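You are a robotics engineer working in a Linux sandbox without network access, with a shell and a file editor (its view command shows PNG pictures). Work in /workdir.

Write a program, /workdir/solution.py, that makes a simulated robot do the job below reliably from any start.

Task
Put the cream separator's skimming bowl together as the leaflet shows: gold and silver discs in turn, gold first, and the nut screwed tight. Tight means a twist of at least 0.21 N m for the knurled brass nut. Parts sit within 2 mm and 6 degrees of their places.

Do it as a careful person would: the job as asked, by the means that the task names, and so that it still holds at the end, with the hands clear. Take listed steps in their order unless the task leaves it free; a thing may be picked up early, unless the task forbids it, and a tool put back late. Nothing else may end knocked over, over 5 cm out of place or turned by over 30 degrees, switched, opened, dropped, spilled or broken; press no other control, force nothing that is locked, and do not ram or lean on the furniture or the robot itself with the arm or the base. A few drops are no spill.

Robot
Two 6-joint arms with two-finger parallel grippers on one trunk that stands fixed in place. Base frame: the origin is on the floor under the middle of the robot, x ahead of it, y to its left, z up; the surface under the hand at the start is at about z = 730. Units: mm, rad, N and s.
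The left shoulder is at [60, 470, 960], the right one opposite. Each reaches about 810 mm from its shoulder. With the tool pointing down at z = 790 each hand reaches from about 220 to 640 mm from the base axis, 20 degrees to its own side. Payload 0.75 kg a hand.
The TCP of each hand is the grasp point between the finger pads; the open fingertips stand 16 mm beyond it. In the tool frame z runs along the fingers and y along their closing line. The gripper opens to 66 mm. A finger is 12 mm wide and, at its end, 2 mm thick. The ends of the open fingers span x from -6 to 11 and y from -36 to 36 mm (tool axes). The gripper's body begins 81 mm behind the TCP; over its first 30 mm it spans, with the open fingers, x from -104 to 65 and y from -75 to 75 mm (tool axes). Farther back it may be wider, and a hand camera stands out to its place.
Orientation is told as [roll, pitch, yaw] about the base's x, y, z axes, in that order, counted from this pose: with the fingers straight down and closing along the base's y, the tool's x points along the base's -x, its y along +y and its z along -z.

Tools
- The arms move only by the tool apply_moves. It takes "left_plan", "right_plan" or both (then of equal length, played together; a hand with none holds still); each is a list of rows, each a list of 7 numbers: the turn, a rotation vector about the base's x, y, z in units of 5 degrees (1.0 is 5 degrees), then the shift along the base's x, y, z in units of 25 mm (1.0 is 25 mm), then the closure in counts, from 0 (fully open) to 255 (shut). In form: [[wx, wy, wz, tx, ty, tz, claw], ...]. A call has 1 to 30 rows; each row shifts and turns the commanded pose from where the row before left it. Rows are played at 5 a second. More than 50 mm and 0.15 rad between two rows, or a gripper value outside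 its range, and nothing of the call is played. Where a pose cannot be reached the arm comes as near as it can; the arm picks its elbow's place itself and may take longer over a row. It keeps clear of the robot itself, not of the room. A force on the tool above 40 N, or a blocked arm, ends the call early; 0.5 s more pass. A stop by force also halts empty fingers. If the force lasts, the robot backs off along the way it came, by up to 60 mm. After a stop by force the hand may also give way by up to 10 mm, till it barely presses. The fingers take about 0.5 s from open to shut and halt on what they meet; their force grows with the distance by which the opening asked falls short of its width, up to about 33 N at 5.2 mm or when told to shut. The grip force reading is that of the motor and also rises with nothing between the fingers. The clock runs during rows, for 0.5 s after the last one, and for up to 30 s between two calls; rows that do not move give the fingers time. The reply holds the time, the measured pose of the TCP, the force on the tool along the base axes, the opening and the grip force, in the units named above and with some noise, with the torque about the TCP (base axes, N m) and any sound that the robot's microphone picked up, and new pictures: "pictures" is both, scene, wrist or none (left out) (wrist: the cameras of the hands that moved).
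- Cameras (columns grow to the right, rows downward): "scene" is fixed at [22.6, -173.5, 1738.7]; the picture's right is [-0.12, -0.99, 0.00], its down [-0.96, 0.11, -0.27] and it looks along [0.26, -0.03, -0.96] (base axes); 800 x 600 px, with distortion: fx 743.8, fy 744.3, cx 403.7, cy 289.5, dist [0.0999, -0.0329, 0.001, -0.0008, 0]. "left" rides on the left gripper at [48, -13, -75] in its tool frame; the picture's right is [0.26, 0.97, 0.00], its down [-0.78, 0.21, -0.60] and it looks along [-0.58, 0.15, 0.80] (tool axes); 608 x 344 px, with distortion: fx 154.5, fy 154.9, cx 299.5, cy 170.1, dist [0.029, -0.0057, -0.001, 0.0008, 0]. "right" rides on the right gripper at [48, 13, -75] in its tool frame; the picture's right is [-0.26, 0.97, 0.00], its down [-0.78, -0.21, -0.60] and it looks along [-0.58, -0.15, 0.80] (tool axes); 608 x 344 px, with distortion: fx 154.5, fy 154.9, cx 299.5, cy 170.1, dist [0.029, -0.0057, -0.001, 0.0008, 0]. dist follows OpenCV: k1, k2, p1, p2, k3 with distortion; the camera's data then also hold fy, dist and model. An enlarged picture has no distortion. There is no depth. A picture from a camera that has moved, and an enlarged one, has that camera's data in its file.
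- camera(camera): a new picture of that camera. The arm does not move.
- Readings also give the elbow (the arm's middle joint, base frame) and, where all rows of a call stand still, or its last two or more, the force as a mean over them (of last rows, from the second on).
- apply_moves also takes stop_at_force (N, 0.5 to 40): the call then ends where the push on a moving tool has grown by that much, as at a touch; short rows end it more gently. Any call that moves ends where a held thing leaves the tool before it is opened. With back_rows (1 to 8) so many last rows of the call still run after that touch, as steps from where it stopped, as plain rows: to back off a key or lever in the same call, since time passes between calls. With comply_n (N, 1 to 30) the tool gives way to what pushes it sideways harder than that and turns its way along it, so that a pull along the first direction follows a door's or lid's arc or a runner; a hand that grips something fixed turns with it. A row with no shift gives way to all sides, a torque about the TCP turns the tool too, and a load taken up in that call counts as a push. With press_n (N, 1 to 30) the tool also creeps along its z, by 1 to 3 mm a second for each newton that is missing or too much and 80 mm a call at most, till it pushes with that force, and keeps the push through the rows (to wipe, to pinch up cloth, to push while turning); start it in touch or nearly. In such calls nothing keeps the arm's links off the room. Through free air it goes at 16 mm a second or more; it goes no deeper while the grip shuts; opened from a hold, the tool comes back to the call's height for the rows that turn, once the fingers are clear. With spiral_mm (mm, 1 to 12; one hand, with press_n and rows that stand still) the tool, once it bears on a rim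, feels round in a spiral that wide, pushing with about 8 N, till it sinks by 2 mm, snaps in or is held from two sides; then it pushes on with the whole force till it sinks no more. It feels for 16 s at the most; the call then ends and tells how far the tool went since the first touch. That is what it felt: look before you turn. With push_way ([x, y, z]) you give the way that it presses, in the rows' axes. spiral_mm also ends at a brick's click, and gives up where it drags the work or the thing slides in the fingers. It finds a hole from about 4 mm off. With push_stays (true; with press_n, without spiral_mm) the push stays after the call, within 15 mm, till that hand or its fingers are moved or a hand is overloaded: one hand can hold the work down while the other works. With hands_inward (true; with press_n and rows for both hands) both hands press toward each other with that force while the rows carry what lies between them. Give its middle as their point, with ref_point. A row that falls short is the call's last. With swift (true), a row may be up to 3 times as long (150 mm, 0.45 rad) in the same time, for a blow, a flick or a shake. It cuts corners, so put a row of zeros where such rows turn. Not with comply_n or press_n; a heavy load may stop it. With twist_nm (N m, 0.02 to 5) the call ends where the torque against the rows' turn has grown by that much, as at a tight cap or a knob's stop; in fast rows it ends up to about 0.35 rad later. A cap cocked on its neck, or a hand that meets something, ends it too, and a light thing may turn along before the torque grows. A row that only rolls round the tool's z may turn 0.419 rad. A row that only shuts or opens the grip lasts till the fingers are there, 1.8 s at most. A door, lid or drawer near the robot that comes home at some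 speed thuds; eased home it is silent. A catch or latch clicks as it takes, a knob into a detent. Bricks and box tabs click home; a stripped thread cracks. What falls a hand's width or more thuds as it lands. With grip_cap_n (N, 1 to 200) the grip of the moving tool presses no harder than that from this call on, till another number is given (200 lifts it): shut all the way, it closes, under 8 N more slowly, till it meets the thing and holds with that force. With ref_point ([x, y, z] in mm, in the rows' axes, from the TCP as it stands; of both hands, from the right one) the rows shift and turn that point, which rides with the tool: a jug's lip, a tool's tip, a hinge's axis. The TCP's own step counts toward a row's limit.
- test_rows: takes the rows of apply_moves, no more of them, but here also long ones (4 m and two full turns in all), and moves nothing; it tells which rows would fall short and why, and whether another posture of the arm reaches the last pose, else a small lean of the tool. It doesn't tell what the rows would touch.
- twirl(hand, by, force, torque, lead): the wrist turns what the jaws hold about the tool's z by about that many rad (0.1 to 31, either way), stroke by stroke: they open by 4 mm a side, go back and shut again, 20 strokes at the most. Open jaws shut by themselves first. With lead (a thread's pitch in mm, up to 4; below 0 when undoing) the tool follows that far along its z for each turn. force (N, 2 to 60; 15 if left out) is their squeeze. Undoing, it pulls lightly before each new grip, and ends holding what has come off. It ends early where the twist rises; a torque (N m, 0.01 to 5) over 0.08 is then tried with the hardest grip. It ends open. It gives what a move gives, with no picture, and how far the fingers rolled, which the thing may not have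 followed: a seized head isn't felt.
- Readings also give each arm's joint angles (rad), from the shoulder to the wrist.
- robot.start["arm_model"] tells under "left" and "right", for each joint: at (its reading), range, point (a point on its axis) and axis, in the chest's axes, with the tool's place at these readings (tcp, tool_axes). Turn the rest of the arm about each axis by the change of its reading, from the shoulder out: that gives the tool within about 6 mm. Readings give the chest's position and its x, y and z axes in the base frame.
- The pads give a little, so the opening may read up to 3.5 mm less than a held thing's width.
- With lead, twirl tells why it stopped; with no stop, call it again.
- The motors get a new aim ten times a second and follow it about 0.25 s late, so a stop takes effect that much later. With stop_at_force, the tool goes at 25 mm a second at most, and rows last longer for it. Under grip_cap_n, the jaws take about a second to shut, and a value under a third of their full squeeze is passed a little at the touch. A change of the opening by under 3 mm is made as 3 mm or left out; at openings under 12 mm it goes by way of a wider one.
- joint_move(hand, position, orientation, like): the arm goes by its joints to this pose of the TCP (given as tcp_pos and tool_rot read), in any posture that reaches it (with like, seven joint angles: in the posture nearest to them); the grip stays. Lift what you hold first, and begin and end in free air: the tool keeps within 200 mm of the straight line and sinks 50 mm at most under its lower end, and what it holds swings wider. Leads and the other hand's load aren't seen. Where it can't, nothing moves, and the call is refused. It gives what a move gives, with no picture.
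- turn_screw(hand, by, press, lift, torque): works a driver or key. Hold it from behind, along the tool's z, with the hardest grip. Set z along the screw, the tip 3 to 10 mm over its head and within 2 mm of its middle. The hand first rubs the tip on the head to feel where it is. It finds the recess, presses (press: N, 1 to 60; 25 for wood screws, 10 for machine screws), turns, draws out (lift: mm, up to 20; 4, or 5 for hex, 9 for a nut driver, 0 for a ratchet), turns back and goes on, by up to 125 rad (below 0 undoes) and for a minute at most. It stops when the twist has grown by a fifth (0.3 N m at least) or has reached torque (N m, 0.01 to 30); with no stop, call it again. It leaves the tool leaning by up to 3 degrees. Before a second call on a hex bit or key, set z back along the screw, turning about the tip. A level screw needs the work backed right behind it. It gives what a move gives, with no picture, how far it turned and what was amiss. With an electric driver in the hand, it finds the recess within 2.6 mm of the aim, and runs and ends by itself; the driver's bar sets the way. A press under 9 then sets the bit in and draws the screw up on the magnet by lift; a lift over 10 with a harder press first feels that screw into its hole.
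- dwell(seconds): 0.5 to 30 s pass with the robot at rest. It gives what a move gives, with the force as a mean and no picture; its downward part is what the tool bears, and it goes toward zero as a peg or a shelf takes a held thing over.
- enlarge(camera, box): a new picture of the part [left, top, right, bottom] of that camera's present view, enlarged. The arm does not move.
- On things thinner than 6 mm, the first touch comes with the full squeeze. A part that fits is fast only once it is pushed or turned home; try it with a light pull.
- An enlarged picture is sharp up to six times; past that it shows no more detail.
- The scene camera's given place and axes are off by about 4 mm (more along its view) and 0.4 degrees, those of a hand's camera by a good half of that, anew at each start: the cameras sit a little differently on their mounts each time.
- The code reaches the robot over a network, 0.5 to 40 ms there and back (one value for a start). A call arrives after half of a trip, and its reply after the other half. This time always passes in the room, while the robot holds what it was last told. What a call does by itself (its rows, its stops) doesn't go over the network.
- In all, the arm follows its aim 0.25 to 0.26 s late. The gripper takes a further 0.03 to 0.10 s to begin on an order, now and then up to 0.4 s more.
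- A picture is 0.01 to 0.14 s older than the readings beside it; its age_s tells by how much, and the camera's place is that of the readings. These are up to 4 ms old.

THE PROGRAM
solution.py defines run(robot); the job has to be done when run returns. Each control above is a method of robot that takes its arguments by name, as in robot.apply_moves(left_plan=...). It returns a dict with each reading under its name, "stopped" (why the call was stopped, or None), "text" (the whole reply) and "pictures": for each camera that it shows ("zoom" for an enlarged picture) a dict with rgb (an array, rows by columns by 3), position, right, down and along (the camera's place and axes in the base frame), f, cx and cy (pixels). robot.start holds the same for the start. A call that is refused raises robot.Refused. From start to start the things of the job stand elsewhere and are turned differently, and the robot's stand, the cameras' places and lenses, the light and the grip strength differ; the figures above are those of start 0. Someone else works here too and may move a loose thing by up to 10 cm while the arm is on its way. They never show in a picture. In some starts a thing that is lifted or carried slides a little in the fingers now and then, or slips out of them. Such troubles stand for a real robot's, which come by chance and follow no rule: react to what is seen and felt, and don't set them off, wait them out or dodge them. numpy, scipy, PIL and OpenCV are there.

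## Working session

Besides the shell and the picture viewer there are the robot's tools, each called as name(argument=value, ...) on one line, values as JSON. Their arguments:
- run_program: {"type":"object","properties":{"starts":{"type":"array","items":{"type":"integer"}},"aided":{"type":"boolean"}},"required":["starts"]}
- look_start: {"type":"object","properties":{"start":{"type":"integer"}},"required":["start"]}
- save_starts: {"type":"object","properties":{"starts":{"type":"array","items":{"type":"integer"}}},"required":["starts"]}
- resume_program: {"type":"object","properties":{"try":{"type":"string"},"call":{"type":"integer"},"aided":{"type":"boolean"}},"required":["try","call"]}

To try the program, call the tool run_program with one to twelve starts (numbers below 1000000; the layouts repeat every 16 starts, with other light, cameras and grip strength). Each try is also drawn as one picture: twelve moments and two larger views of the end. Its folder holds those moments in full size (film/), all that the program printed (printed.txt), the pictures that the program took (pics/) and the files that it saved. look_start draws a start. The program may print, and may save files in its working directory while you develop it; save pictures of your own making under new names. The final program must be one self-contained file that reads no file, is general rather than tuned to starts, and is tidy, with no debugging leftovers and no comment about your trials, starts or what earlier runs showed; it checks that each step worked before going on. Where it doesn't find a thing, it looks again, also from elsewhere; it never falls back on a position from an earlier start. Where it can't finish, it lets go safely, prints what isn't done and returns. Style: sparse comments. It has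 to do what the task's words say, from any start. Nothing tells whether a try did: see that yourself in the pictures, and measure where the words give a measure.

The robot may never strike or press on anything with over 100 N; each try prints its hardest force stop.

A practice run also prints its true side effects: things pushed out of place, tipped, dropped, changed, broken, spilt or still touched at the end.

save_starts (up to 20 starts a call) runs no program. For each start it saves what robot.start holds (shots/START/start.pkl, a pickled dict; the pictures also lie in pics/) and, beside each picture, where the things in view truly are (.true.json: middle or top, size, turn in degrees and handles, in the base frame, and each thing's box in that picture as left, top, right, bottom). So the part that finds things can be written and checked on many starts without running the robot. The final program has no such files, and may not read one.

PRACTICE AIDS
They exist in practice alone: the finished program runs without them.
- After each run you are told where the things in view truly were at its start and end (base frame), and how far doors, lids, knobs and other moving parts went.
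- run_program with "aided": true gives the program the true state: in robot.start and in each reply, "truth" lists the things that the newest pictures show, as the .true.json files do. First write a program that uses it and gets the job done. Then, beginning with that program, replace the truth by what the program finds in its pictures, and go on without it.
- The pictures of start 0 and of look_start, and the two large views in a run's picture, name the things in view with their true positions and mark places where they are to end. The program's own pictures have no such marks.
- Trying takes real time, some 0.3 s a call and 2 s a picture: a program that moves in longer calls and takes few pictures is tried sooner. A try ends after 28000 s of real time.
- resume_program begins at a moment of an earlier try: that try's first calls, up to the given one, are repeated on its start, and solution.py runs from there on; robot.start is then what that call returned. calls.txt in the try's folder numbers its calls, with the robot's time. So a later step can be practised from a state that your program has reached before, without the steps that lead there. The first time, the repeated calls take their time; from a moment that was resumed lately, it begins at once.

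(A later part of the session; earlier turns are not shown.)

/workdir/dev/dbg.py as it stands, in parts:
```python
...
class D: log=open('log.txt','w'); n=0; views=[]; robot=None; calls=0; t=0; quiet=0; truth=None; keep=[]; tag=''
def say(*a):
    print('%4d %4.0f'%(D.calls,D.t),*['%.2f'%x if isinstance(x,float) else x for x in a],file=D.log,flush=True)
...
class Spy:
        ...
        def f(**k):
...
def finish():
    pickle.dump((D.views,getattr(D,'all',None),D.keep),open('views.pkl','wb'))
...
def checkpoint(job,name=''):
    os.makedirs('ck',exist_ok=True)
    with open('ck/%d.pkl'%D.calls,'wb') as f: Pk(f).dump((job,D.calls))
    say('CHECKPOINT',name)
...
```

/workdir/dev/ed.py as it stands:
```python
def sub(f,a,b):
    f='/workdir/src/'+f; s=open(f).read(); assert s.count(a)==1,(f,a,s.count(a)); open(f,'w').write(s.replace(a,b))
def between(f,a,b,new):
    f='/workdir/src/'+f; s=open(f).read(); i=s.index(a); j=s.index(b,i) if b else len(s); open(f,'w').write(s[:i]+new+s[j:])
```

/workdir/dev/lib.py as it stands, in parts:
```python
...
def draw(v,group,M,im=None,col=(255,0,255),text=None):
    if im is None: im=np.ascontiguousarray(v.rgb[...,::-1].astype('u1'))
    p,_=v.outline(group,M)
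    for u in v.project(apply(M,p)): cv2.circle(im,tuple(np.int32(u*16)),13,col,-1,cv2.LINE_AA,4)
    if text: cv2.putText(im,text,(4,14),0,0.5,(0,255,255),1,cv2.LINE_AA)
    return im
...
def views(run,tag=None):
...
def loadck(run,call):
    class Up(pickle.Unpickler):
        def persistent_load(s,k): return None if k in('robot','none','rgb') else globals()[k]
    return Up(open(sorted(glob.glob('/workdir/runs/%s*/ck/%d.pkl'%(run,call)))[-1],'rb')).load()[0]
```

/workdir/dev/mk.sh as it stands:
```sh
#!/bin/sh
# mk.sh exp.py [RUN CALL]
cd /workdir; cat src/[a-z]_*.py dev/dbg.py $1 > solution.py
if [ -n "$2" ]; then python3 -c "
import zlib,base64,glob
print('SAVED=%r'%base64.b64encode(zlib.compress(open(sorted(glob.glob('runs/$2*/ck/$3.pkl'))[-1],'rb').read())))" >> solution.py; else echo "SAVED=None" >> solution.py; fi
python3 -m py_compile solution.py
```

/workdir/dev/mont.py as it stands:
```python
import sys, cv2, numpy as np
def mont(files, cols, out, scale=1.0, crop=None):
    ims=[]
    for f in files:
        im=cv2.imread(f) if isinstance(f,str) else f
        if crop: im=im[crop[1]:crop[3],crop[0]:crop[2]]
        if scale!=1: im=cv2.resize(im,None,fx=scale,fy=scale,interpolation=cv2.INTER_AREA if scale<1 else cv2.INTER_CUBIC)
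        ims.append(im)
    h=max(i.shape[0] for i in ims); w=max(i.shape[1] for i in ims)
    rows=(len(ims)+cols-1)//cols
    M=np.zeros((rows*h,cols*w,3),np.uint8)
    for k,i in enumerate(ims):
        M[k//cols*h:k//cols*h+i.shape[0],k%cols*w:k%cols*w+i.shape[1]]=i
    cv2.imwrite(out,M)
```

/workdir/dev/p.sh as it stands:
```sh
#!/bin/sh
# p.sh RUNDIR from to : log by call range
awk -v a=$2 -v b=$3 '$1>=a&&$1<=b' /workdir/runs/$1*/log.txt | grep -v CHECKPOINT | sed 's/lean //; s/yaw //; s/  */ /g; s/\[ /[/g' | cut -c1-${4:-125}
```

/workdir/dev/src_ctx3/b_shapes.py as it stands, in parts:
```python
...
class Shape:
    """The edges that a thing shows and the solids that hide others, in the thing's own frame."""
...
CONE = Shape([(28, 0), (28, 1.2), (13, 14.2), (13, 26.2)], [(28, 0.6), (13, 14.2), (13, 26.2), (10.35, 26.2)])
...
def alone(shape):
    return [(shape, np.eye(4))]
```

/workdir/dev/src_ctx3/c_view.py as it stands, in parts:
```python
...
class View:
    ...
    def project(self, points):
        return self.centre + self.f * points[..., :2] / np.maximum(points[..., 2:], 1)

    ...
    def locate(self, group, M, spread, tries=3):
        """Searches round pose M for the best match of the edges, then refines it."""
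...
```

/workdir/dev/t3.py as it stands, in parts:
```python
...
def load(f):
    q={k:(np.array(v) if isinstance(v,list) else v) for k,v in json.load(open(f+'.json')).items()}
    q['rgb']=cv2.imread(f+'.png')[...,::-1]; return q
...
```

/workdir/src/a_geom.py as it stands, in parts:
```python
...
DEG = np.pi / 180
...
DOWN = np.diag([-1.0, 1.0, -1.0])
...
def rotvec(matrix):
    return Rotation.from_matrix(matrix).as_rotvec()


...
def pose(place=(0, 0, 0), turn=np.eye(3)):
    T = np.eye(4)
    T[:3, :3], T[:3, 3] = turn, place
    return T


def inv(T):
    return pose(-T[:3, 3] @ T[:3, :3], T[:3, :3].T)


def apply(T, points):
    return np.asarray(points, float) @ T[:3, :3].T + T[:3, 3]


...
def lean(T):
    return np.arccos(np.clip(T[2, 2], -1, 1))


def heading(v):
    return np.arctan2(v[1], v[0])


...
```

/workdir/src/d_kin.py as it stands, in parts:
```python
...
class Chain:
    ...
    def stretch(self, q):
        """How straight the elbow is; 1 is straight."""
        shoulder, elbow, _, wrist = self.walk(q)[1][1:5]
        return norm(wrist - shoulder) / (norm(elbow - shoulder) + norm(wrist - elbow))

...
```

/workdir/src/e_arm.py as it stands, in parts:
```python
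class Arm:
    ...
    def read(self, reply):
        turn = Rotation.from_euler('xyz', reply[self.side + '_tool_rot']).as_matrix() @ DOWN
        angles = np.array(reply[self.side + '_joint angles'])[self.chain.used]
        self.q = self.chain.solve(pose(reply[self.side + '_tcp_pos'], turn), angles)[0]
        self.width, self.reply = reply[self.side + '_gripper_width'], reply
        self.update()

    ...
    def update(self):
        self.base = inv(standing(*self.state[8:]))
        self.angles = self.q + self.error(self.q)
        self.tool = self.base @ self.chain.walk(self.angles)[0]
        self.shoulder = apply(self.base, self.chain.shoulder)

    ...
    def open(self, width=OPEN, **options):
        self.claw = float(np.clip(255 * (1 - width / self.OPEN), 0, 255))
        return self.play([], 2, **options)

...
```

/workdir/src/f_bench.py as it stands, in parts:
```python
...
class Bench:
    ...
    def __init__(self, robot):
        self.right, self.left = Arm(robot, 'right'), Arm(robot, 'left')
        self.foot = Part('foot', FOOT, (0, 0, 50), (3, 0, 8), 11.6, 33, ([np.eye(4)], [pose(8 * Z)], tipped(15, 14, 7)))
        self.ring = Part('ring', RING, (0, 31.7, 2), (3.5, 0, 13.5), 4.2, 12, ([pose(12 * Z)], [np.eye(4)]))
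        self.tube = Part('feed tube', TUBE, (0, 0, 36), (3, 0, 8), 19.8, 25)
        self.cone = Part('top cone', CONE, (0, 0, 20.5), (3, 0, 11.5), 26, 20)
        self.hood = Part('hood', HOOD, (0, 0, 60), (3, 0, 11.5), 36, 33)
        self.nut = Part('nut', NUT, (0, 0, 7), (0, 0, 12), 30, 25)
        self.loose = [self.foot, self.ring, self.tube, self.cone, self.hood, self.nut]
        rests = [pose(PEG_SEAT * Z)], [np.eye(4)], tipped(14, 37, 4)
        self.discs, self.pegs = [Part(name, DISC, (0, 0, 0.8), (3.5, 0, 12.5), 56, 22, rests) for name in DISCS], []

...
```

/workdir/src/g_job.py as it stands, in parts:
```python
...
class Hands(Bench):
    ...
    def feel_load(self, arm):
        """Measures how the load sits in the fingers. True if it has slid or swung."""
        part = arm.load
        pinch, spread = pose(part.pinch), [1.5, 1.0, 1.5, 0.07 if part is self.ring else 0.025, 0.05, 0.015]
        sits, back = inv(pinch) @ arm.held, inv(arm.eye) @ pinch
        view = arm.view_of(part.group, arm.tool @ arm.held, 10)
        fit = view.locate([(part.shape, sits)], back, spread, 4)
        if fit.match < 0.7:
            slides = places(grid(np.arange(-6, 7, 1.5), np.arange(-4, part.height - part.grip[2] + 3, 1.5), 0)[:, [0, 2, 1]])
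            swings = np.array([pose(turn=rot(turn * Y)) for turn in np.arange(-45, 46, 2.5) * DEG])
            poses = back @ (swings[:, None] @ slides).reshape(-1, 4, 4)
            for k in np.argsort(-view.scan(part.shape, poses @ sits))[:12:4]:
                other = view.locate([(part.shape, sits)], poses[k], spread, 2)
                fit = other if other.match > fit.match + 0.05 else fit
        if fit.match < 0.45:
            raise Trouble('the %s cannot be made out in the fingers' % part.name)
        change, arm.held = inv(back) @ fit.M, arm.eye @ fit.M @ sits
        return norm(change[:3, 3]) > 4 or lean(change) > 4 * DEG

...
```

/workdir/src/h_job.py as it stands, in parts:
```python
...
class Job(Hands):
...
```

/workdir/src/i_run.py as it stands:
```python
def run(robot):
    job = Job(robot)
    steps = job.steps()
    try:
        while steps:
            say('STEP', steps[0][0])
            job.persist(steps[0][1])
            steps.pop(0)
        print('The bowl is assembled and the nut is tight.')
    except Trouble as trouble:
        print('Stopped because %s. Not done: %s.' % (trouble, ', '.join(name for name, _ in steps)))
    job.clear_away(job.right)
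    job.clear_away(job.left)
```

View /workdir/dev/m0.png

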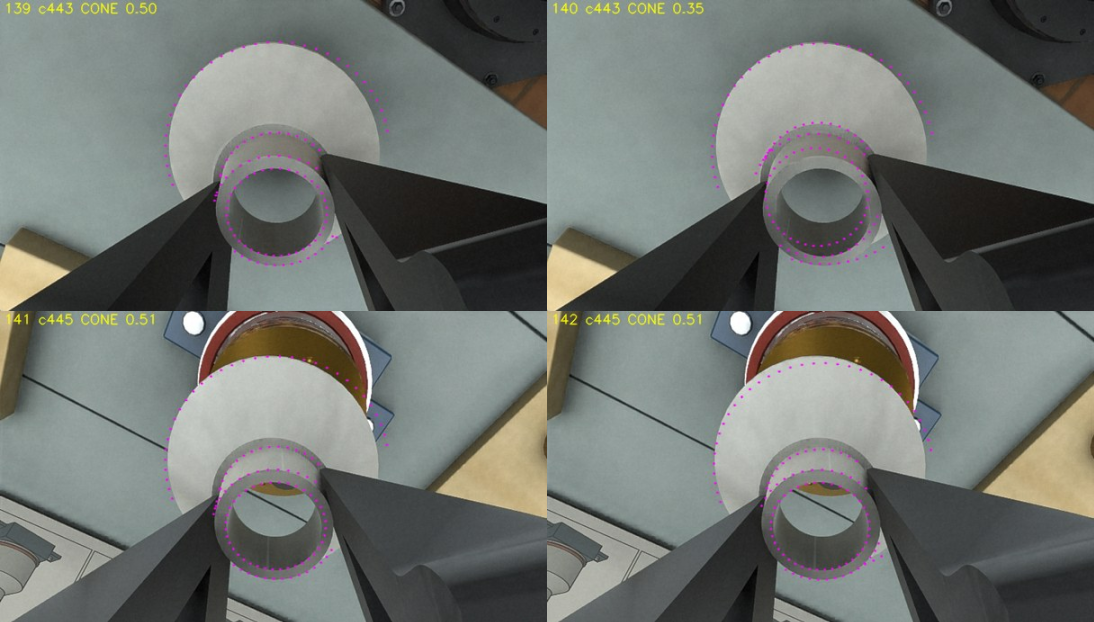

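```bash
cd /workdir; cat > dev/t2.py <<'EOF'
exec(open('/workdir/dev/lib.py').read())
import json
T=json.load(open(glob.glob('/workdir/shots/2/pics/*scene*.true.json')[0])); T=T if isinstance(T,list) else T['things']
print([(t['name'][:9],t['size']) for t in T if t['name'].split()[-1] in('cone','tube','hood','nut')],[t['size'] for t in T if 'disc' in t['name']][0])
S=[]
for run,calls,rest in(('024_start1',(460,462),454),('025_start2',(443,445),437),('025_start4',(388,390),382)):
    V,_=views(run)
    for c in calls:
        v=[v for v in V if v.d['call']==c][0]; S.append((v,inv(v.d['eye'])@v.d['held']))
def test(sh,name):
    out=[v.locate(alone(sh),M,[1.5,1.5,2,0.03,0.04,0.01],3) for v,M in S]
    print(name,np.round([f.match for f in out],2),np.mean([f.match for f in out]).round(3),np.mean([(inv(M)@f.M)[:3,3] for f,(v,M) in zip(out,S)],0).round(1)); return out
for R,top,rn,h in((28,26.2,13,10.35),(27,26.2,13,10.35),(28,28,13,10.35),(28,26.2,13.4,10.7),(27.5,26.2,13,10.35),(26.5,26.2,13,10.35)):
    sh=Shape([(R,0),(R,1.2),(15,14.2),(rn,14.2),(rn,top)],[(R,0.6),(15,14.2),(rn,14.2),(rn,top),(h,top)]); test(sh,(R,top,rn,h))
EOF
python3 dev/t2.py
```

```text
[('feed tube', [56.0, 56.0, 55.0]), ('white top', [56.0, 56.0, 26.0]), ('bowl hood', [67.0, 67.0, 67.0]), ('knurled b', [30.0, 30.0, 14.0])] [56.0, 56.0, 14.0]
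(28, 26.2, 13, 10.35) [0.51 0.49 0.47 0.48 0.44 0.44] 0.472 [ 0.   0.2 -0.3]
(27, 26.2, 13, 10.35) [0.51 0.47 0.45 0.49 0.44 0.44] 0.466 [ 0.2 -0.3 -0.6]
(28, 28, 13, 10.35) [0.49 0.48 0.49 0.49 0.42 0.39] 0.46 [ 0.1  0.4 -1.8]
(28, 26.2, 13.4, 10.7) [0.49 0.46 0.47 0.46 0.38 0.41] 0.445 [-0.   0.4 -0.8]
(27.5, 26.2, 13, 10.35) [0.53 0.5  0.47 0.5  0.46 0.44] 0.482 [ 0.   0.2 -0.4]
(26.5, 26.2, 13, 10.35) [0.49 0.45 0.46 0.47 0.43 0.43] 0.455 [ 0.  -0.6 -0.4]
```

```bash
cd /workdir; cat >> dev/t2.py <<'EOF'
print()
body=[(28,0),(28,1.2),(15,14.2),(13,14.2),(13,26.2)]
ims=[]
for v,M in S[::2]:
    row=[]
    for r,z in((28,0.6),(15,14.2),(13,26.2),(10.35,26.2)):
        sh=Shape(rims=[(r,z)]) ; v2=v; b=v.blinds; v.blinds=b+([(Shape([(12.5,15),(12.5,26)]),M)] if z<20 else [])
        f=v.locate(alone(sh),M,[2,2,4,0.002,0.002,0.002],8); v.blinds=b
        row.append('%.2f %s'%(f.match,(inv(M)@f.M)[:3,3].round(1)))
        ims.append(draw(v,alone(sh),f.M)) if len(ims)<4 else 0
    print(*row,sep=' | ')
EOF
sed -i 's/^for R,top,rn,h in(.*/for R,top,rn,h in():/' dev/t2.py; python3 dev/t2.py | tail -3
```

```text
0.53 [-0.2  0.4 -1.9] | 0.56 [-0.2  0.  -0.7] | 0.66 [-0.1 -0.7 -0.6] | 0.58 [-0.1 -0.9 -0.6]
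0.55 [ 0.   0.7 -2.6] | 0.56 [-0.2  0.2 -0.6] | 0.57 [-0.1 -0.4 -1.1] | 0.50 [-0.4 -0.3 -0.5]
0.48 [ 0.3  0.4 -2.5] | 0.54 [-0.  -0.4 -0.1] | 0.51 [ 0.3 -0.7 -1. ] | 0.51 [-0.2  0.1 -0.2]
```

```bash
cd /workdir; cat >> dev/t2.py <<'EOF'
im=np.hstack([i[20:330,160:450] for i in ims]); cv2.imwrite('/workdir/dev/m0.png',im); print(S[0][0].f,S[0][0].centre,S[0][0].size)
EOF
python3 dev/t2.py | tail -1; sed -n '/def locate/,$p' src/c_view.py | head -70
```

```text
500.8 [308.9 300.5] [608 346]
    def locate(self, group, M, spread, tries=3):
        """Searches round pose M for the best match of the edges, then refines it."""
        spread = np.asarray(spread, float)
        points, ways = self.outline(group, M)
        if len(points) < 12:
            return Fit(M, np.zeros((6, 6)), 0.0, 0)
        every = max(1, len(points) // 110)
        points, ways = points[::every], ways[::every]
        middle = points.mean(0)
        depth = apply(M, middle)[2]
        scale = self.f / depth
        span = 2.2 * spread[:3].max() * scale
        blur = int(np.clip(round(span / 11), 1, 6))
        grid = np.arange(-np.ceil(span / blur), np.ceil(span / blur) + 1) * blur
        shifts = np.stack(np.meshgrid(grid, grid), -1).reshape(-1, 2)
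        shifts = shifts[norm(shifts) <= span + blur]
        field, found = self.field(blur), []
        size = norm(points - middle).max()
        count = int(np.clip(4 * tries * size * scale * (spread[3:].max() + spread[2] / depth) / blur, 1, 16 * tries))
        for draw in 4 * ((0.5 + np.arange(count)[:, None] * 1.1673 ** -np.arange(1.0, 5)) % 1 - 0.5):
            turned = M @ pose(middle) @ step(np.r_[0, 0, 0, draw[:3] * spread[3:]]) @ pose(-middle)
            guess = shifted(turned, unit(apply(M, middle)) * draw[3] * spread[2])
            pixels, n = self.normals(guess, points, ways)
            J = self.sample(field, shifts[:, None] + pixels[None])
            score = (J[..., 0] @ (n[:, 0] ** 2 - n[:, 1] ** 2) + J[..., 1] @ (2 * n[:, 0] * n[:, 1])) / len(points)
            score *= 1 - 0.15 * (norm(shifts) / span) ** 2
            best = np.argmax(score)
            found.append((score[best], shifted(guess, np.r_[shifts[best] / scale, 0])))
        found.sort(key=lambda item: -item[0])
        fits = [self.refine(group, guess, M, spread, 1.6 * blur + 1) for _, guess in found[:tries]]
        return max(fits, key=lambda fit: fit.match)


class Fit:
    def __init__(self, M, info, match, count):
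        self.M, self.info, self.match, self.count = M, info, match, count


UNSEEN = Fit(np.eye(4), np.zeros((6, 6)), 0.0, 0)
```

View /workdir/dev/m0.png

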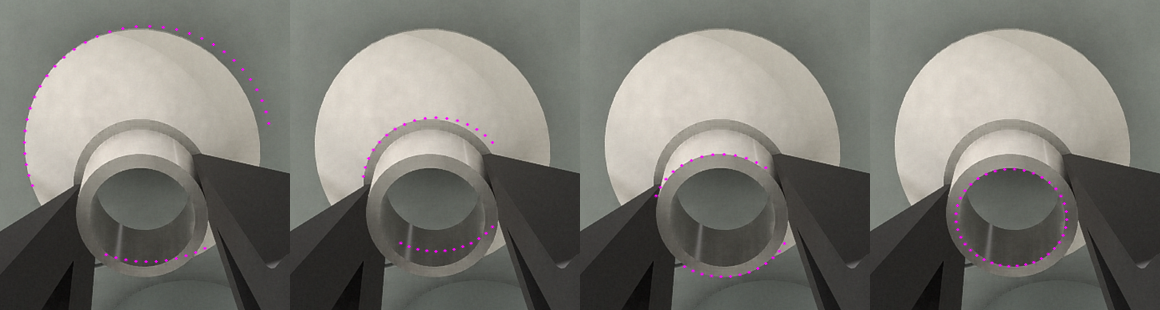

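```bash
cd /workdir; sed -i '/^print()/,$d' dev/t2.py; cat >> dev/t2.py <<'EOF'
v,M=S[0]
print(np.round(M[:3,:3]@M[:3,:3].T,3).tolist(), np.linalg.det(M[:3,:3]))
for name,sh in(('all',CONE),('skirt',Shape(rims=[(28,0.6)])),('top',Shape(rims=[(13,26.2),(10.35,26.2)]))):
    for v,M in S[::2]:
        f=v.locate(alone(sh),M,[3,3,5,0.1,0.1,0.01],16); D=inv(M)@f.M; print(name,round(f.match,2),D[:3,3].round(1),(rotvec(D[:3,:3])/DEG).round(1))
EOF
python3 dev/t2.py | tail -10; ls runs/024_start1/pics | grep -m2 "^46"
```

```text
[[1.0, 0.0, 0.0], [0.0, 1.0, -0.0], [0.0, -0.0, 1.0]] 0.999999999999995
all 0.56 [-0.   0.3 -0.7] [ 2.6 -0.2 -0. ]
all 0.51 [ 0.1  0.8 -1.2] [ 2.3 -0.3 -0. ]
all 0.49 [ 0.1  0.7 -0.6] [ 2.4 -0.2 -0. ]
skirt 0.55 [ 0.1  0.  -1.6] [ 2.7 -1.  -0. ]
skirt 0.48 [-0.2  0.9 -0.8] [ 2.7 -1.4  0. ]
skirt 0.51 [ 0.4 -1.9 -0.9] [-2.6 -3.5 -0. ]
top 0.69 [ 1.3 -0.5 -1.8] [ 1.1 -1.9  0. ]
top 0.59 [ 1.2 -0.2 -2. ] [ 0.6 -1.7 -0. ]
top 0.58 [ 1.2 -0.  -1.7] [ 1.3 -1.2 -0. ]
467_zoom.json
467_zoom.png
```

```bash
cd /workdir; ls runs/024_start1/pics | grep zoom.json | sed -n '/^4[5-9]/p' | tr '\n' ' '; python3 - <<'EOF'
import json,glob,pickle
V,_,_=pickle.load(open('runs/024_start1/views.pkl','rb'))
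F=sorted(glob.glob('runs/024_start1/pics/*_zoom.json'),key=lambda f:int(f.split('/')[-1].split('_')[0]))
for d,f in zip(V,F):
    if 440<d['call']<475:
        j=json.load(open(f)); print(d['call'],{k:j[k] for k in j if k not in('position','right','down','along','name','camera')})
EOF
```

```text
454_zoom.json 456_zoom.json 457_zoom.json 467_zoom.json 470_zoom.json 472_zoom.json 474_zoom.json 480_zoom.json 482_zoom.json 483_zoom.json 493_zoom.json 495_zoom.json 498_zoom.json 448 {'f': 458.6, 'cx': 348.1, 'cy': 431.0, 'age_s': 0.078}
450 {'f': 771.2, 'cx': 304.1, 'cy': 568.8, 'age_s': 0.093}
452 {'f': 638.7, 'cx': 318.4, 'cy': 395.3, 'age_s': 0.072}
454 {'f': 607.5, 'cx': 307.8, 'cy': 345.8, 'age_s': 0.072}
460 {'f': 500.8, 'cx': 308.9, 'cy': 300.5, 'age_s': 0.071}
462 {'f': 500.8, 'cx': 308.9, 'cy': 300.5, 'age_s': 0.074}
463 {'f': 647.0, 'cx': 316.5, 'cy': 425.0, 'age_s': 0.075}
473 {'f': 663.0, 'cx': 308.3, 'cy': 426.9, 'age_s': 0.094}
```

```bash
cd /workdir; sed -i '/^v,M=S\[0\]/,$d' dev/t2.py; cat >> dev/t2.py <<'EOF'
def radial(v,M,z,r0,r1,angs):
    out=[]
    for a in angs:
        r=np.arange(r0,r1,0.1); P=np.c_[r*np.cos(a*DEG),r*np.sin(a*DEG),0*r+z]
        g=cv2.remap(v.rgb.astype('f4').mean(2),*[u.astype('f4')[None] for u in v.project(apply(M,P)).T],1)[0]
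        out.append(r[2:-2][np.argmax(np.abs(g[4:]-g[:-4]))])
    return np.round(out,1)
for v,M in S[::2]:
    e=inv(M)[:3,3]; b=heading(e)/DEG; print('eye',e.round(1),'held',v.d['held'][:3,3].round(1),'eyeT',v.d['eye'][:3,3].round(1))
    print(' skirt',radial(v,M,0.6,24,32,b+np.arange(-75,76,15)))
    print(' hole',radial(v,M,26.2,8.5,12,b+np.arange(0,360,30)))
EOF
python3 dev/t2.py | tail -9
```

```text
eye [-44.9  12.7 107.6] held [ 2.7  0.5 31.2] eyeT [ 48.1  13.1 -76.3]
 skirt [25.7 25.9 26.3 26.9 27.5 28.2 28.3 28.3 28.1 27.7 27.4]
 hole [10.6 11.  10.8 10.3  9.  10.2 10.1  9.7 11.7 11.4 11.7  9.9]
eye [-45.6  12.5 104.6] held [ 2.5 -0.2 31.2] eyeT [ 48.   12.8 -73.3]
 skirt [26.  26.2 26.6 27.1 27.7 28.3 28.3 28.3 27.9 27.3 26.9]
 hole [11.  11.   9.   9.9  9.5  9.6  9.7  9.8  9.6  9.1  8.7 10.6]
eye [-50.7  12.3 108.5] held [ 1.8  0.2 30.9] eyeT [ 52.4  12.6 -77.6]
 skirt [25.8 25.9 26.3 26.8 27.4 27.8 28.  28.2 27.8 27.4 27.1]
 hole [10.7 10.7  9.2  9.6  9.9 10.  10.1 10.   9.7 11.7  8.7 10.2]
```

```bash
cd /workdir; grep -h "GRIP top" runs/02[45]*/log.txt
python3 - <<'EOF'
import sys; sys.path.insert(0,'dev')
from ed import *
sub('f_bench.py',"(3, 0, 11.5), 26, 20)","(3, 0, 11.5), 26, 9)")
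sub('g_job.py',"if fit.match < 0.45:\n            raise","if fit.match < 0.4:\n            raise")
sub('g_job.py',"other.match > fit.match + 0.05","other.match > fit.match + 0.08")
EOF
cat > dev/x6.py <<'EOF'


_run=run
_persist=Job.persist
def persist(self,action):
    _persist(self,action); checkpoint(self)
Job.persist=persist
_steps=Job.steps
Job.steps=lambda self:_steps(self)[:STOP]
def run(robot):
    try: _run(Spy(robot))
    except Exception: traceback.print_exc(); say('TROUBLE crash')
    finish()
STOP=-1
EOF
dev/mk.sh dev/x6.py; cat > dev/s.sh <<'EOF'
#!/bin/sh
# s.sh RUN : events only
for d in /workdir/runs/$1*; do echo "== ${d##*/} $(tail -1 $d/log.txt | cut -c1-10)"; tail -4 $d/printed.txt | grep -v "The bowl is" | cut -c1-200; awk '/SCOUT/{n++; if(n>2)print substr($0,1,110); next} /TROUBLE|STOP|TEXT|NOTE/{if($0!~/twirl/)print} /END/{if($4>4)print} /SEATED/{s=$0; if (match(s,/[0-9.]+ 0\.[0-9]+ \[/)){split(substr(s,RSTART,RLENGTH),a," "); if(a[2]<0.6) print}}' $d/log.txt | sed 's/lean //; s/yaw //; s/  */ /g; s/\[ /[/g' | cut -c1-${2:-130} | head -${3:-14}; done
EOF
```

```text
 457  645 GRIP top cone 22.80 17.30
 440  650 GRIP top cone 23.20 18.80
 385  578 GRIP top cone 22.70 18.10
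```

run_program(starts=[3,4,5,9,10,6,7,12])

```text
start 3: the program ran to its end; ended at 893 s after 596 calls; force stops 0; side effects: none; picture: runs/028_start3/film.png
truly, at the start (base frame, mm): bowl foot with spindle middle [404.0, -425.0, 779.0], turned -156.0 degrees; red sealing ring middle [362.0, -268.0, 744.0], turned -114.0 degrees; feed tube middle [558.0, -488.0, 757.0], turned -34.0 degrees; gold cone disc middle [354.0, 83.0, 760.0], turned -88.0 degrees; silver cone disc middle [271.0, -8.0, 760.0], turned -88.0 degrees; gold cone disc middle [264.0, 166.0, 760.0], turned -88.0 degrees; silver cone disc middle [441.0, 87.0, 760.0], turned -88.0 degrees; gold cone disc middle [358.0, -4.0, 760.0], turned -88.0 degrees; silver cone disc middle [351.0, 170.0, 760.0], turned -88.0 degrees; gold cone disc middle [445.0, 0.0, 760.0], turned -88.0 degrees; silver cone disc middle [268.0, 79.0, 760.0], turned -88.0 degrees; gold cone disc middle [438.0, 173.0, 760.0], turned -88.0 degrees; white top cone middle [320.0, -156.0, 743.0], turned 132.0 degrees; bowl hood middle [244.0, -302.0, 763.0], turned -99.0 degrees; knurled brass nut middle [469.0, -558.0, 737.0], turned -174.0 degrees; pegged draining board middle [354.0, 83.0, 750.0], turned -88.0 degrees
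truly, at the end (base frame, mm): bowl foot with spindle middle [405.0, -160.0, 793.0], turned -90.0 degrees; red sealing ring middle [406.0, -159.0, 763.0], turned -146.0 degrees; feed tube middle [406.0, -159.0, 796.0], turned -3.0 degrees; gold cone disc middle [406.0, -159.0, 784.0], turned -102.0 degrees; silver cone disc middle [406.0, -160.0, 782.0], turned -103.0 degrees; gold cone disc middle [406.0, -160.0, 802.0], turned -102.0 degrees; silver cone disc middle [406.0, -159.0, 793.0], turned -119.0 degrees; gold cone disc middle [406.0, -160.0, 779.0], turned -103.0 degrees; silver cone disc middle [406.0, -160.0, 799.0], turned -119.0 degrees; gold cone disc middle [405.0, -159.0, 790.0], turned -88.0 degrees; silver cone disc middle [406.0, -159.0, 787.0], turned -119.0 degrees; gold cone disc middle [405.0, -159.0, 796.0], turned -130.0 degrees; white top cone middle [406.0, -160.0, 811.0], turned 133.0 degrees; bowl hood middle [405.0, -160.0, 798.0], turned -99.0 degrees; knurled brass nut middle [469.0, -558.0, 737.0], turned -174.0 degrees; short end board middle [405.0, 395.0, 769.0], turned -90.0 degrees
The bowl is assembled and the nut is tight.

start 4: the program ran to its end; ended at 724 s after 490 calls; force stops 0; side effects: none; picture: runs/028_start4/film.png
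truly, at the start (base frame, mm): bowl foot with spindle middle [449.0, -222.0, 778.0], turned -101.0 degrees; red sealing ring middle [337.0, -289.0, 744.0], turned -83.0 degrees; feed tube middle [449.0, -462.0, 757.0], turned -107.0 degrees; gold cone disc middle [365.0, 27.0, 760.0], turned -88.0 degrees; silver cone disc middle [280.0, -62.0, 760.0], turned -88.0 degrees; gold cone disc middle [276.0, 112.0, 760.0], turned -88.0 degrees; silver cone disc middle [452.0, 30.0, 760.0], turned -88.0 degrees; gold cone disc middle [367.0, -59.0, 760.0], turned -88.0 degrees; silver cone disc middle [363.0, 114.0, 760.0], turned -88.0 degrees; gold cone disc middle [454.0, -57.0, 760.0], turned -88.0 degrees; silver cone disc middle [278.0, 25.0, 760.0], turned -88.0 degrees; gold cone disc middle [450.0, 117.0, 760.0], turned -88.0 degrees; white top cone middle [272.0, -168.0, 743.0], turned -118.0 degrees; bowl hood middle [271.0, -446.0, 763.0], turned 9.0 degrees; knurled brass nut middle [274.0, -566.0, 737.0], turned 13.0 degrees; square socket rest middle [455.0, -295.0, 740.0], turned -90.0 degrees
truly, at the end (base frame, mm): bowl foot with spindle middle [405.0, -160.0, 793.0], turned -90.0 degrees; red sealing ring middle [406.0, -159.0, 763.0], turned -119.0 degrees; feed tube middle [406.0, -160.0, 796.0], turned -61.0 degrees; gold cone disc middle [406.0, -159.0, 779.0], turned -102.0 degrees; silver cone disc middle [405.0, -160.0, 787.0], turned -102.0 degrees; gold cone disc middle [405.0, -160.0, 790.0], turned -120.0 degrees; silver cone disc middle [405.0, -160.0, 799.0], turned -89.0 degrees; gold cone disc middle [406.0, -159.0, 784.0], turned -102.0 degrees; silver cone disc middle [406.0, -160.0, 793.0], turned -101.0 degrees; gold cone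 disc middle [406.0, -160.0, 796.0], turned -89.0 degrees; silver cone disc middle [406.0, -159.0, 782.0], turned -102.0 degrees; gold cone disc middle [406.0, -160.0, 802.0], turned -119.0 degrees; white top cone middle [406.0, -160.0, 811.0], turned -134.0 degrees; bowl hood middle [405.0, -159.0, 798.0], turned 54.0 degrees; knurled brass nut middle [274.0, -566.0, 737.0], turned 13.0 degrees; short end board middle [405.0, 395.0, 769.0], turned -90.0 degrees
The bowl is assembled and the nut is tight.

start 5: the program ran to its end; ended at 718 s after 476 calls; force stops 0; side effects: none; picture: runs/028_start5/film.png
truly, at the start (base frame, mm): bowl foot with spindle middle [333.0, -201.0, 779.0], turned 132.0 degrees; red sealing ring middle [391.0, -375.0, 744.0], turned -95.0 degrees; feed tube middle [593.0, -541.0, 757.0], turned -2.0 degrees; gold cone disc middle [428.0, 13.0, 760.0], turned -92.0 degrees; silver cone disc middle [338.0, -71.0, 760.0], turned -92.0 degrees; gold cone disc middle [345.0, 103.0, 760.0], turned -92.0 degrees; silver cone disc middle [515.0, 10.0, 760.0], turned -92.0 degrees; gold cone disc middle [425.0, -74.0, 760.0], turned -92.0 degrees; silver cone disc middle [432.0, 100.0, 760.0], turned -92.0 degrees; gold cone disc middle [512.0, -77.0, 760.0], turned -92.0 degrees; silver cone disc middle [342.0, 16.0, 760.0], turned -92.0 degrees; gold cone disc middle [519.0, 97.0, 760.0], turned -92.0 degrees; white top cone middle [281.0, -335.0, 743.0], turned -120.0 degrees; bowl hood middle [318.0, -516.0, 763.0], turned 164.0 degrees; knurled brass nut middle [341.0, -600.0, 737.0], turned -99.0 degrees; square socket rest middle [505.0, -345.0, 740.0], turned -90.0 degrees
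truly, at the end (base frame, mm): bowl foot with spindle middle [455.0, -210.0, 793.0], turned 90.0 degrees; red sealing ring middle [456.0, -210.0, 763.0], turned -135.0 degrees; feed tube middle [456.0, -210.0, 796.0], turned 44.0 degrees; gold cone disc middle [456.0, -210.0, 779.0], turned -126.0 degrees; silver cone disc middle [456.0, -209.0, 788.0], turned -122.0 degrees; gold cone disc middle [456.0, -210.0, 785.0], turned -128.0 degrees; silver cone disc middle [456.0, -209.0, 799.0], turned -107.0 degrees; gold cone disc middle [456.0, -210.0, 790.0], turned -106.0 degrees; silver cone disc middle [456.0, -210.0, 793.0], turned -122.0 degrees; gold cone disc middle [456.0, -209.0, 796.0], turned -107.0 degrees; silver cone disc middle [456.0, -209.0, 782.0], turned -122.0 degrees; gold cone disc middle [456.0, -209.0, 802.0], turned -135.0 degrees; white top cone middle [456.0, -210.0, 811.0], turned -118.0 degrees; bowl hood middle [456.0, -210.0, 798.0], turned -150.0 degrees; knurled brass nut middle [341.0, -600.0, 737.0], turned -99.0 degrees; short end board middle [455.0, 345.0, 769.0], turned -90.0 degrees
The bowl is assembled and the nut is tight.

start 9: the program ran to its end; ended at 569 s after 378 calls; force stops 0; side effects: none; picture: runs/028_start9/film.png
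truly, at the start (base frame, mm): bowl foot with spindle middle [454.0, -280.0, 787.0], turned -110.0 degrees; red sealing ring middle [333.0, -341.0, 744.0], turned -60.0 degrees; feed tube middle [470.0, -427.0, 757.0], turned -167.0 degrees; gold cone disc middle [371.0, 48.0, 760.0], turned -93.0 degrees; silver cone disc middle [280.0, -34.0, 760.0], turned -93.0 degrees; gold cone disc middle [288.0, 140.0, 760.0], turned -93.0 degrees; silver cone disc middle [458.0, 44.0, 760.0], turned -93.0 degrees; gold cone disc middle [367.0, -38.0, 760.0], turned -93.0 degrees; silver cone disc middle [375.0, 135.0, 760.0], turned -93.0 degrees; gold cone disc middle [453.0, -43.0, 760.0], turned -93.0 degrees; silver cone disc middle [284.0, 53.0, 760.0], turned -93.0 degrees; gold cone disc middle [462.0, 131.0, 760.0], turned -93.0 degrees; white top cone middle [311.0, -210.0, 743.0], turned 148.0 degrees; bowl hood middle [296.0, -534.0, 763.0], turned 120.0 degrees; knurled brass nut middle [249.0, -357.0, 737.0], turned 79.0 degrees; pegged draining board middle [371.0, 48.0, 750.0], turned -93.0 degrees
truly, at the end (base frame, mm): bowl foot with spindle middle [405.0, -160.0, 793.0], turned -90.0 degrees; red sealing ring middle [405.0, -160.0, 763.0], turned 34.0 degrees; feed tube middle [405.0, -160.0, 796.0], turned -92.0 degrees; gold cone disc middle [405.0, -160.0, 785.0], turned -108.0 degrees; silver cone disc middle [405.0, -160.0, 788.0], turned -108.0 degrees; gold cone disc middle [405.0, -160.0, 791.0], turned -122.0 degrees; silver cone disc middle [405.0, -160.0, 794.0], turned -108.0 degrees; gold cone disc middle [406.0, -160.0, 779.0], turned -108.0 degrees; silver cone disc middle [367.0, -39.0, 760.0], turned -150.0 degrees; gold cone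 disc middle [405.0, -160.0, 797.0], turned -92.0 degrees; silver cone disc middle [406.0, -160.0, 782.0], turned -120.0 degrees; gold cone disc middle [462.0, 131.0, 760.0], turned -93.0 degrees; white top cone middle [311.0, -210.0, 743.0], turned 148.0 degrees; bowl hood middle [296.0, -534.0, 763.0], turned 120.0 degrees; knurled brass nut middle [249.0, -357.0, 737.0], turned 79.0 degrees; pegged draining board middle [371.0, 48.0, 750.0], turned -93.0 degrees
Stopped because the right arm does not follow. Not done: silver disc 4, gold disc 5, top cone, hood.

start 10: the program ran to its end; ended at 891 s after 625 calls; force stops 0; side effects: none; picture: runs/028_start10/film.png
truly, at the start (base frame, mm): bowl foot with spindle middle [553.0, -266.0, 787.0], turned -113.0 degrees; red sealing ring middle [409.0, -286.0, 744.0], turned -114.0 degrees; feed tube middle [570.0, -428.0, 757.0], turned 3.0 degrees; gold cone disc middle [465.0, 87.0, 760.0], turned -98.0 degrees; silver cone disc middle [368.0, 12.0, 760.0], turned -98.0 degrees; gold cone disc middle [391.0, 184.0, 760.0], turned -98.0 degrees; silver cone disc middle [552.0, 75.0, 760.0], turned -98.0 degrees; gold cone disc middle [454.0, 0.0, 760.0], turned -98.0 degrees; silver cone disc middle [477.0, 173.0, 760.0], turned -98.0 degrees; gold cone disc middle [540.0, -11.0, 760.0], turned -98.0 degrees; silver cone disc middle [379.0, 98.0, 760.0], turned -98.0 degrees; gold cone disc middle [563.0, 161.0, 760.0], turned -98.0 degrees; white top cone middle [395.0, -116.0, 743.0], turned -29.0 degrees; bowl hood middle [483.0, -502.0, 763.0], turned -104.0 degrees; knurled brass nut middle [361.0, -410.0, 737.0], turned 177.0 degrees; pegged seal rest middle [409.0, -286.0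, 739.0], turned -114.0 degrees
truly, at the end (base frame, mm): bowl foot with spindle middle [505.0, -160.0, 793.0], turned -90.0 degrees; red sealing ring middle [505.0, -160.0, 763.0], turned -120.0 degrees; feed tube middle [505.0, -159.0, 796.0], turned 79.0 degrees; gold cone disc middle [505.0, -160.0, 791.0], turned -143.0 degrees; silver cone disc middle [505.0, -159.0, 782.0], turned -128.0 degrees; gold cone disc middle [505.0, -159.0, 797.0], turned -135.0 degrees; silver cone disc middle [505.0, -159.0, 800.0], turned -140.0 degrees; gold cone disc middle [505.0, -159.0, 779.0], turned -112.0 degrees; silver cone disc middle [505.0, -159.0, 794.0], turned -159.0 degrees; gold cone disc middle [505.0, -159.0, 785.0], turned -111.0 degrees; silver cone disc middle [505.0, -159.0, 788.0], turned -128.0 degrees; gold cone disc middle [505.0, -160.0, 803.0], turned -129.0 degrees; white top cone middle [505.0, -160.0, 812.0], turned -40.0 degrees; bowl hood middle [505.0, -159.0, 799.0], turned -77.0 degrees; knurled brass nut middle [361.0, -410.0, 737.0], turned 177.0 degrees; carved flower block middle [390.0, 365.0, 741.0], turned -90.0 degrees
The bowl is assembled and the nut is tight.

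start 6: the program ran to its end; ended at 847 s after 559 calls; force stops 0; side effects: none; picture: runs/028_start6/film.png
truly, at the start (base frame, mm): bowl foot with spindle middle [324.0, -176.0, 779.0], turned -73.0 degrees; red sealing ring middle [308.0, -314.0, 744.0], turned -89.0 degrees; feed tube middle [360.0, -506.0, 757.0], turned -146.0 degrees; gold cone disc middle [346.0, 86.0, 760.0], turned -91.0 degrees; silver cone disc middle [258.0, 0.0, 760.0], turned -91.0 degrees; gold cone disc middle [261.0, 174.0, 760.0], turned -91.0 degrees; silver cone disc middle [433.0, 85.0, 760.0], turned -91.0 degrees; gold cone disc middle [345.0, -1.0, 760.0], turned -91.0 degrees; silver cone disc middle [348.0, 173.0, 760.0], turned -91.0 degrees; gold cone disc middle [432.0, -2.0, 760.0], turned -91.0 degrees; silver cone disc middle [259.0, 87.0, 760.0], turned -91.0 degrees; gold cone disc middle [435.0, 172.0, 760.0], turned -91.0 degrees; white top cone middle [399.0, -406.0, 743.0], turned 94.0 degrees; bowl hood middle [585.0, -493.0, 763.0], turned 97.0 degrees; knurled brass nut middle [325.0, -423.0, 737.0], turned -136.0 degrees; pegged draining board middle [346.0, 86.0, 750.0], turned -91.0 degrees
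truly, at the end (base frame, mm): bowl foot with spindle middle [405.0, -160.0, 793.0], turned -90.0 degrees; red sealing ring middle [405.0, -160.0, 763.0], turned -122.0 degrees; feed tube middle [406.0, -160.0, 796.0], turned -102.0 degrees; gold cone disc middle [405.0, -159.0, 785.0], turned -106.0 degrees; silver cone disc middle [406.0, -160.0, 782.0], turned -106.0 degrees; gold cone disc middle [405.0, -160.0, 802.0], turned -105.0 degrees; silver cone disc middle [405.0, -160.0, 793.0], turned -121.0 degrees; gold cone disc middle [406.0, -161.0, 779.0], turned -106.0 degrees; silver cone disc middle [406.0, -160.0, 799.0], turned -121.0 degrees; gold cone disc middle [406.0, -160.0, 790.0], turned -89.0 degrees; silver cone disc middle [406.0, -160.0, 787.0], turned -120.0 degrees; gold cone disc middle [406.0, -160.0, 796.0], turned -135.0 degrees; white top cone middle [406.0, -160.0, 811.0], turned 124.0 degrees; bowl hood middle [405.0, -160.0, 798.0], turned 153.0 degrees; knurled brass nut middle [325.0, -423.0, 737.0], turned -136.0 degrees; short end board middle [405.0, 395.0, 769.0], turned -90.0 degrees
The bowl is assembled and the nut is tight.

start 7: the program ran to its end; ended at 840 s after 535 calls; force stops 0; side effects: none; picture: runs/028_start7/film.png
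truly, at the start (base frame, mm): bowl foot with spindle middle [453.0, -421.0, 779.0], turned 76.0 degrees; red sealing ring middle [288.0, -257.0, 744.0], turned -82.0 degrees; feed tube middle [254.0, -97.0, 757.0], turned 171.0 degrees; gold cone disc middle [347.0, 84.0, 760.0], turned -86.0 degrees; silver cone disc middle [266.0, -8.0, 760.0], turned -86.0 degrees; gold cone disc middle [255.0, 166.0, 760.0], turned -86.0 degrees; silver cone disc middle [434.0, 90.0, 760.0], turned -86.0 degrees; gold cone disc middle [353.0, -3.0, 760.0], turned -86.0 degrees; silver cone disc middle [342.0, 171.0, 760.0], turned -86.0 degrees; gold cone disc middle [440.0, 3.0, 760.0], turned -86.0 degrees; silver cone disc middle [261.0, 79.0, 760.0], turned -86.0 degrees; gold cone disc middle [429.0, 177.0, 760.0], turned -86.0 degrees; white top cone middle [283.0, -387.0, 743.0], turned -124.0 degrees; bowl hood middle [303.0, -504.0, 763.0], turned -161.0 degrees; knurled brass nut middle [584.0, -417.0, 737.0], turned 54.0 degrees; pegged draining board middle [347.0, 84.0, 750.0], turned -86.0 degrees
truly, at the end (base frame, mm): bowl foot with spindle middle [405.0, -160.0, 793.0], turned 90.0 degrees; red sealing ring middle [405.0, -160.0, 763.0], turned -150.0 degrees; feed tube middle [405.0, -159.0, 796.0], turned 155.0 degrees; gold cone disc middle [405.0, -159.0, 785.0], turned -99.0 degrees; silver cone disc middle [405.0, -159.0, 788.0], turned -101.0 degrees; gold cone disc middle [405.0, -159.0, 802.0], turned -113.0 degrees; silver cone disc middle [405.0, -160.0, 793.0], turned -102.0 degrees; gold cone disc middle [406.0, -159.0, 779.0], turned -102.0 degrees; silver cone disc middle [405.0, -159.0, 799.0], turned -118.0 degrees; gold cone disc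 middle [405.0, -159.0, 791.0], turned -88.0 degrees; silver cone disc middle [406.0, -160.0, 782.0], turned -118.0 degrees; white top cone middle [405.0, -160.0, 811.0], turned -96.0 degrees; bowl hood middle [405.0, -159.0, 798.0], turned -100.0 degrees; knurled brass nut middle [584.0, -417.0, 737.0], turned 54.0 degrees; short end board middle [405.0, 395.0, 769.0], turned -90.0 degrees; short end board middle [405.0, 335.0, 769.0], turned -90.0 degrees
The bowl is assembled and the nut is tight.

start 12: the program ran to its end; ended at 710 s after 453 calls; force stops 0; side effects: none; picture: runs/028_start12/film.png
truly, at the start (base frame, mm): bowl foot with spindle middle [455.0, -219.0, 780.0], turned -175.0 degrees; red sealing ring middle [364.0, -298.0, 744.0], turned -89.0 degrees; feed tube middle [303.0, -413.0, 757.0], turned -156.0 degrees; gold cone disc middle [348.0, 83.0, 760.0], turned -90.0 degrees; silver cone disc middle [261.0, -5.0, 760.0], turned -90.0 degrees; gold cone disc middle [260.0, 169.0, 760.0], turned -90.0 degrees; silver cone disc middle [435.0, 83.0, 760.0], turned -90.0 degrees; gold cone disc middle [348.0, -4.0, 760.0], turned -90.0 degrees; silver cone disc middle [347.0, 170.0, 760.0], turned -90.0 degrees; gold cone disc middle [435.0, -4.0, 760.0], turned -90.0 degrees; silver cone disc middle [261.0, 82.0, 760.0], turned -90.0 degrees; gold cone disc middle [434.0, 170.0, 760.0], turned -90.0 degrees; white top cone middle [324.0, -199.0, 743.0], turned 101.0 degrees; bowl hood middle [334.0, -504.0, 763.0], turned -173.0 degrees; knurled brass nut middle [253.0, -515.0, 737.0], turned 0.0 degrees; pegged draining board middle [348.0, 83.0, 750.0], turned -90.0 degrees
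truly, at the end (base frame, mm): bowl foot with spindle middle [405.0, -160.0, 793.0], turned 180.0 degrees; red sealing ring middle [405.0, -160.0, 763.0], turned -122.0 degrees; feed tube middle [406.0, -160.0, 796.0], turned -111.0 degrees; gold cone disc middle [406.0, -160.0, 785.0], turned -104.0 degrees; silver cone disc middle [406.0, -160.0, 788.0], turned -104.0 degrees; gold cone disc middle [406.0, -160.0, 797.0], turned -119.0 degrees; silver cone disc middle [406.0, -160.0, 794.0], turned -104.0 degrees; gold cone disc middle [406.0, -161.0, 779.0], turned -105.0 degrees; silver cone disc middle [406.0, -161.0, 800.0], turned -120.0 degrees; gold cone disc middle [406.0, -160.0, 791.0], turned -89.0 degrees; silver cone disc middle [406.0, -160.0, 782.0], turned -120.0 degrees; gold cone disc middle [260.0, 82.0, 760.0], turned -106.0 degrees; white top cone middle [324.0, -199.0, 743.0], turned 101.0 degrees; bowl hood middle [334.0, -504.0, 763.0], turned -173.0 degrees; knurled brass nut middle [253.0, -515.0, 737.0], turned 0.0 degrees; pegged draining board middle [347.0, 82.0, 750.0], turned -90.0 degrees
Stopped because a pose is out of reach of the right arm. Not done: gold disc 5, top cone, hood.
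```

```bash
cd /workdir
dev/s.sh 028 135 11
```

```text
== 028_start10  620  882 
 127 240 STOP apply_moves stopped in row 4 (right hand): the held thing left the tool; the commanded pose is now the measured one
 127 240 TEXT apply_moves ['stopped in row 4 (right hand): the held thing left the tool; the commanded pose is now the measured one']
 127 240 NOTE Slipped the feed tube slips out of the fingers [65. -270.2 127.2] [0. -0.2] -30
 132 246 SCOUT right 1 feed [66 -265 1 0] 0.84;
 577 827 NOTE held up top cone 5.10 [0.8 0.7 79.1] [0.1 0. ] 30 [-2.2, -0.8, 5.5]
== 028_start12  451  708 
Stopped because a pose is out of reach of the right arm. Not done: gold disc 5, top cone, hood.
 87 238 NOTE held up foot 5.97 [0.8 0.6 25. ] [0.4 -0.3] 90 [-1.9, -2.8, 13.2]
 441 699 NOTE Trouble a pose is out of reach of the right arm
 443 701 NOTE Trouble a pose is out of reach of the right arm
 445 702 NOTE Trouble a pose is out of reach of the right arm
 447 704 NOTE Trouble a pose is out of reach of the right arm
 449 706 NOTE Trouble a pose is out of reach of the right arm
 451 708 NOTE Trouble a pose is out of reach of the right arm
== 028_start3  593  886 
 312 537 NOTE held up silver disc 5.21 [-48.2 156. 26.5] [-0.5 -0. ] -60 [-2.6, 4.7, 9.4]
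 314 539 NOTE moved in the fingers [4.2 0. 9.8] [-0.1 5.3] 180
 324 550 NOTE held up silver disc 6.22 [-47.1 155.1 27.5] [-0.7 0. ] -60 [-4.6, 7.7, 9.7]
 416 661 NOTE held up gold disc 4.39 [-51.3 243.7 24.9] [-0.5 -0.3] -60 [-4.0, 2.3, 7.2]
== 028_start4  487  718 
 76 200 NOTE held up foot 5.81 [0.2 -0.1 24.8] [0.1 -0.3] 90 [-2.8, -3.2, 13.6]
== 028_start5  473  712 
 124 256 NOTE moved in the fingers [1.9 -0.1 47.8] [0.1 -0.3] 180
== 028_start6  556  840 
== 028_start7  532  834 
 63 219 NOTE moved in the fingers [2.8 -0.1 63.4] [-0.1 -0.3] 180
 198 400 END 5.27 silver disc [0. 1.1 54.1] [-0.2 -0.4] 46 [-1.0, -1.3, 16.5]
== 028_start9  375  564 
Stopped because the right arm does not follow. Not done: silver disc 4, gold disc 5, top cone, hood.
 180 315 NOTE moved in the fingers [4.3 -0.2 16.3] [0.4 -2.5] -180
 360 546 NOTE Trouble a pose is out of reach of the left arm
 363 551 TEXT apply_moves ['right hand out of reach, approached as far as the arm can: row 14 (row 14: the arm would meet the other arm
 363 551 NOTE Trouble the right arm does not follow
 366 554 TEXT apply_moves ['right hand out of reach, approached as far as the arm can: row 3 (row 3: the arm would meet the other arm; 
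 366 554 NOTE Trouble the right arm does not follow
 369 557 TEXT apply_moves ['right hand out of reach, approached as far as the arm can: row 3 (row 3: the arm would meet the other arm; 
 369 557 NOTE Trouble the right arm does not follow
 372 560 TEXT apply_moves ['right hand out of reach, approached as far as the arm can: row 3 (row 3: the arm would meet the other arm; 
 372 560 NOTE Trouble the right arm does not follow
 375 564 TEXT apply_moves ['right hand out of reach, approached as far as the arm can: row 3 (row 3: the arm would meet the other arm; 
```

```bash
cd /workdir; dev/p.sh 028_start12 432 443 120 | tail -5; dev/p.sh 028_start9 350 361 120 | tail -6; cat > dev/t3.py <<'EOF'
exec(open('/workdir/dev/lib.py').read())
say=print
for run,c,side in(('028_start12',441,'right'),('028_start9',360,'left')):
    V,_,_=pickle.load(open(f'/workdir/runs/{run}/views.pkl','rb')); d=[d for d in V if d['call']<=c and d['side']==side][-1]
    cks=sorted(int(f.split('/')[-1][:-4]) for f in glob.glob(f'/workdir/runs/{run}/ck/*')); j=loadck(run,cks[-1]); a=getattr(j,side)
    a.q=d['q']; a.state=d['state']; a.update(); print(d['call'],a.q,a.tool[:3,3],lean(a.tool@pose(turn=DOWN))/DEG,a.chain.stretch(a.q))
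print(a.chain.range.T)
EOF
python3 dev/t3.py
```

```text
 438 693 SEATED silver disc 62.20 0.75 [-0.1 -0.6 63.7] [0.3 -0.8] -0
 438 693 STEP gold disc 5
 440 698 v134 DISC m 0.28 n 145 [-151.6 230.6 20.7] [0.2 0.1] 75 d [-5.4 -11.6 -1. ]
 441 699 NOTE Trouble a pose is out of reach of the right arm
 443 701 NOTE Trouble a pose is out of reach of the right arm
 351 535 v117 DISC m 0.95 n 119 [-38. 122.9 60.4] [1.1 -0.8] 75 d [-0. -0. -0.1]
 352 535 v118 PEG m 0.00 n 0 [-39.2 121.6 0.1] [-0. -0.] 0 d [0. 0. 0.]
 356 540 HOVER silver disc [-39.7 122.4 27.2] [0.4 0.2] -105 [-39.2 121.6] True
 357 542 INSIDE 1.65 silver disc [-39.4 121.7 23.7] [0.2 -0. ] -105 [-3.0, 5.0, 1.9]
 357 542 END 1.65 silver disc [-39.4 121.7 23.7] [0.2 -0. ] -105 [-3.0, 5.0, 1.9]
 360 546 NOTE Trouble a pose is out of reach of the left arm
440 [ 1.21  1.06  0.46  0.04  1.64 -0.06] [-148.62  241.32  140.92] 1.4490643536809467 0.991526699718722
352 [ 1.02  1.13  0.53  0.04  1.47 -0.73] [-39.01 119.25  72.9 ] 1.4242846172721941 0.9858736340473777
[[-3.05 -1.82  0.46 -3.05 -1.83 -3.05]
 [ 3.05  1.22  3.11  3.05  2.2   3.05]]
```

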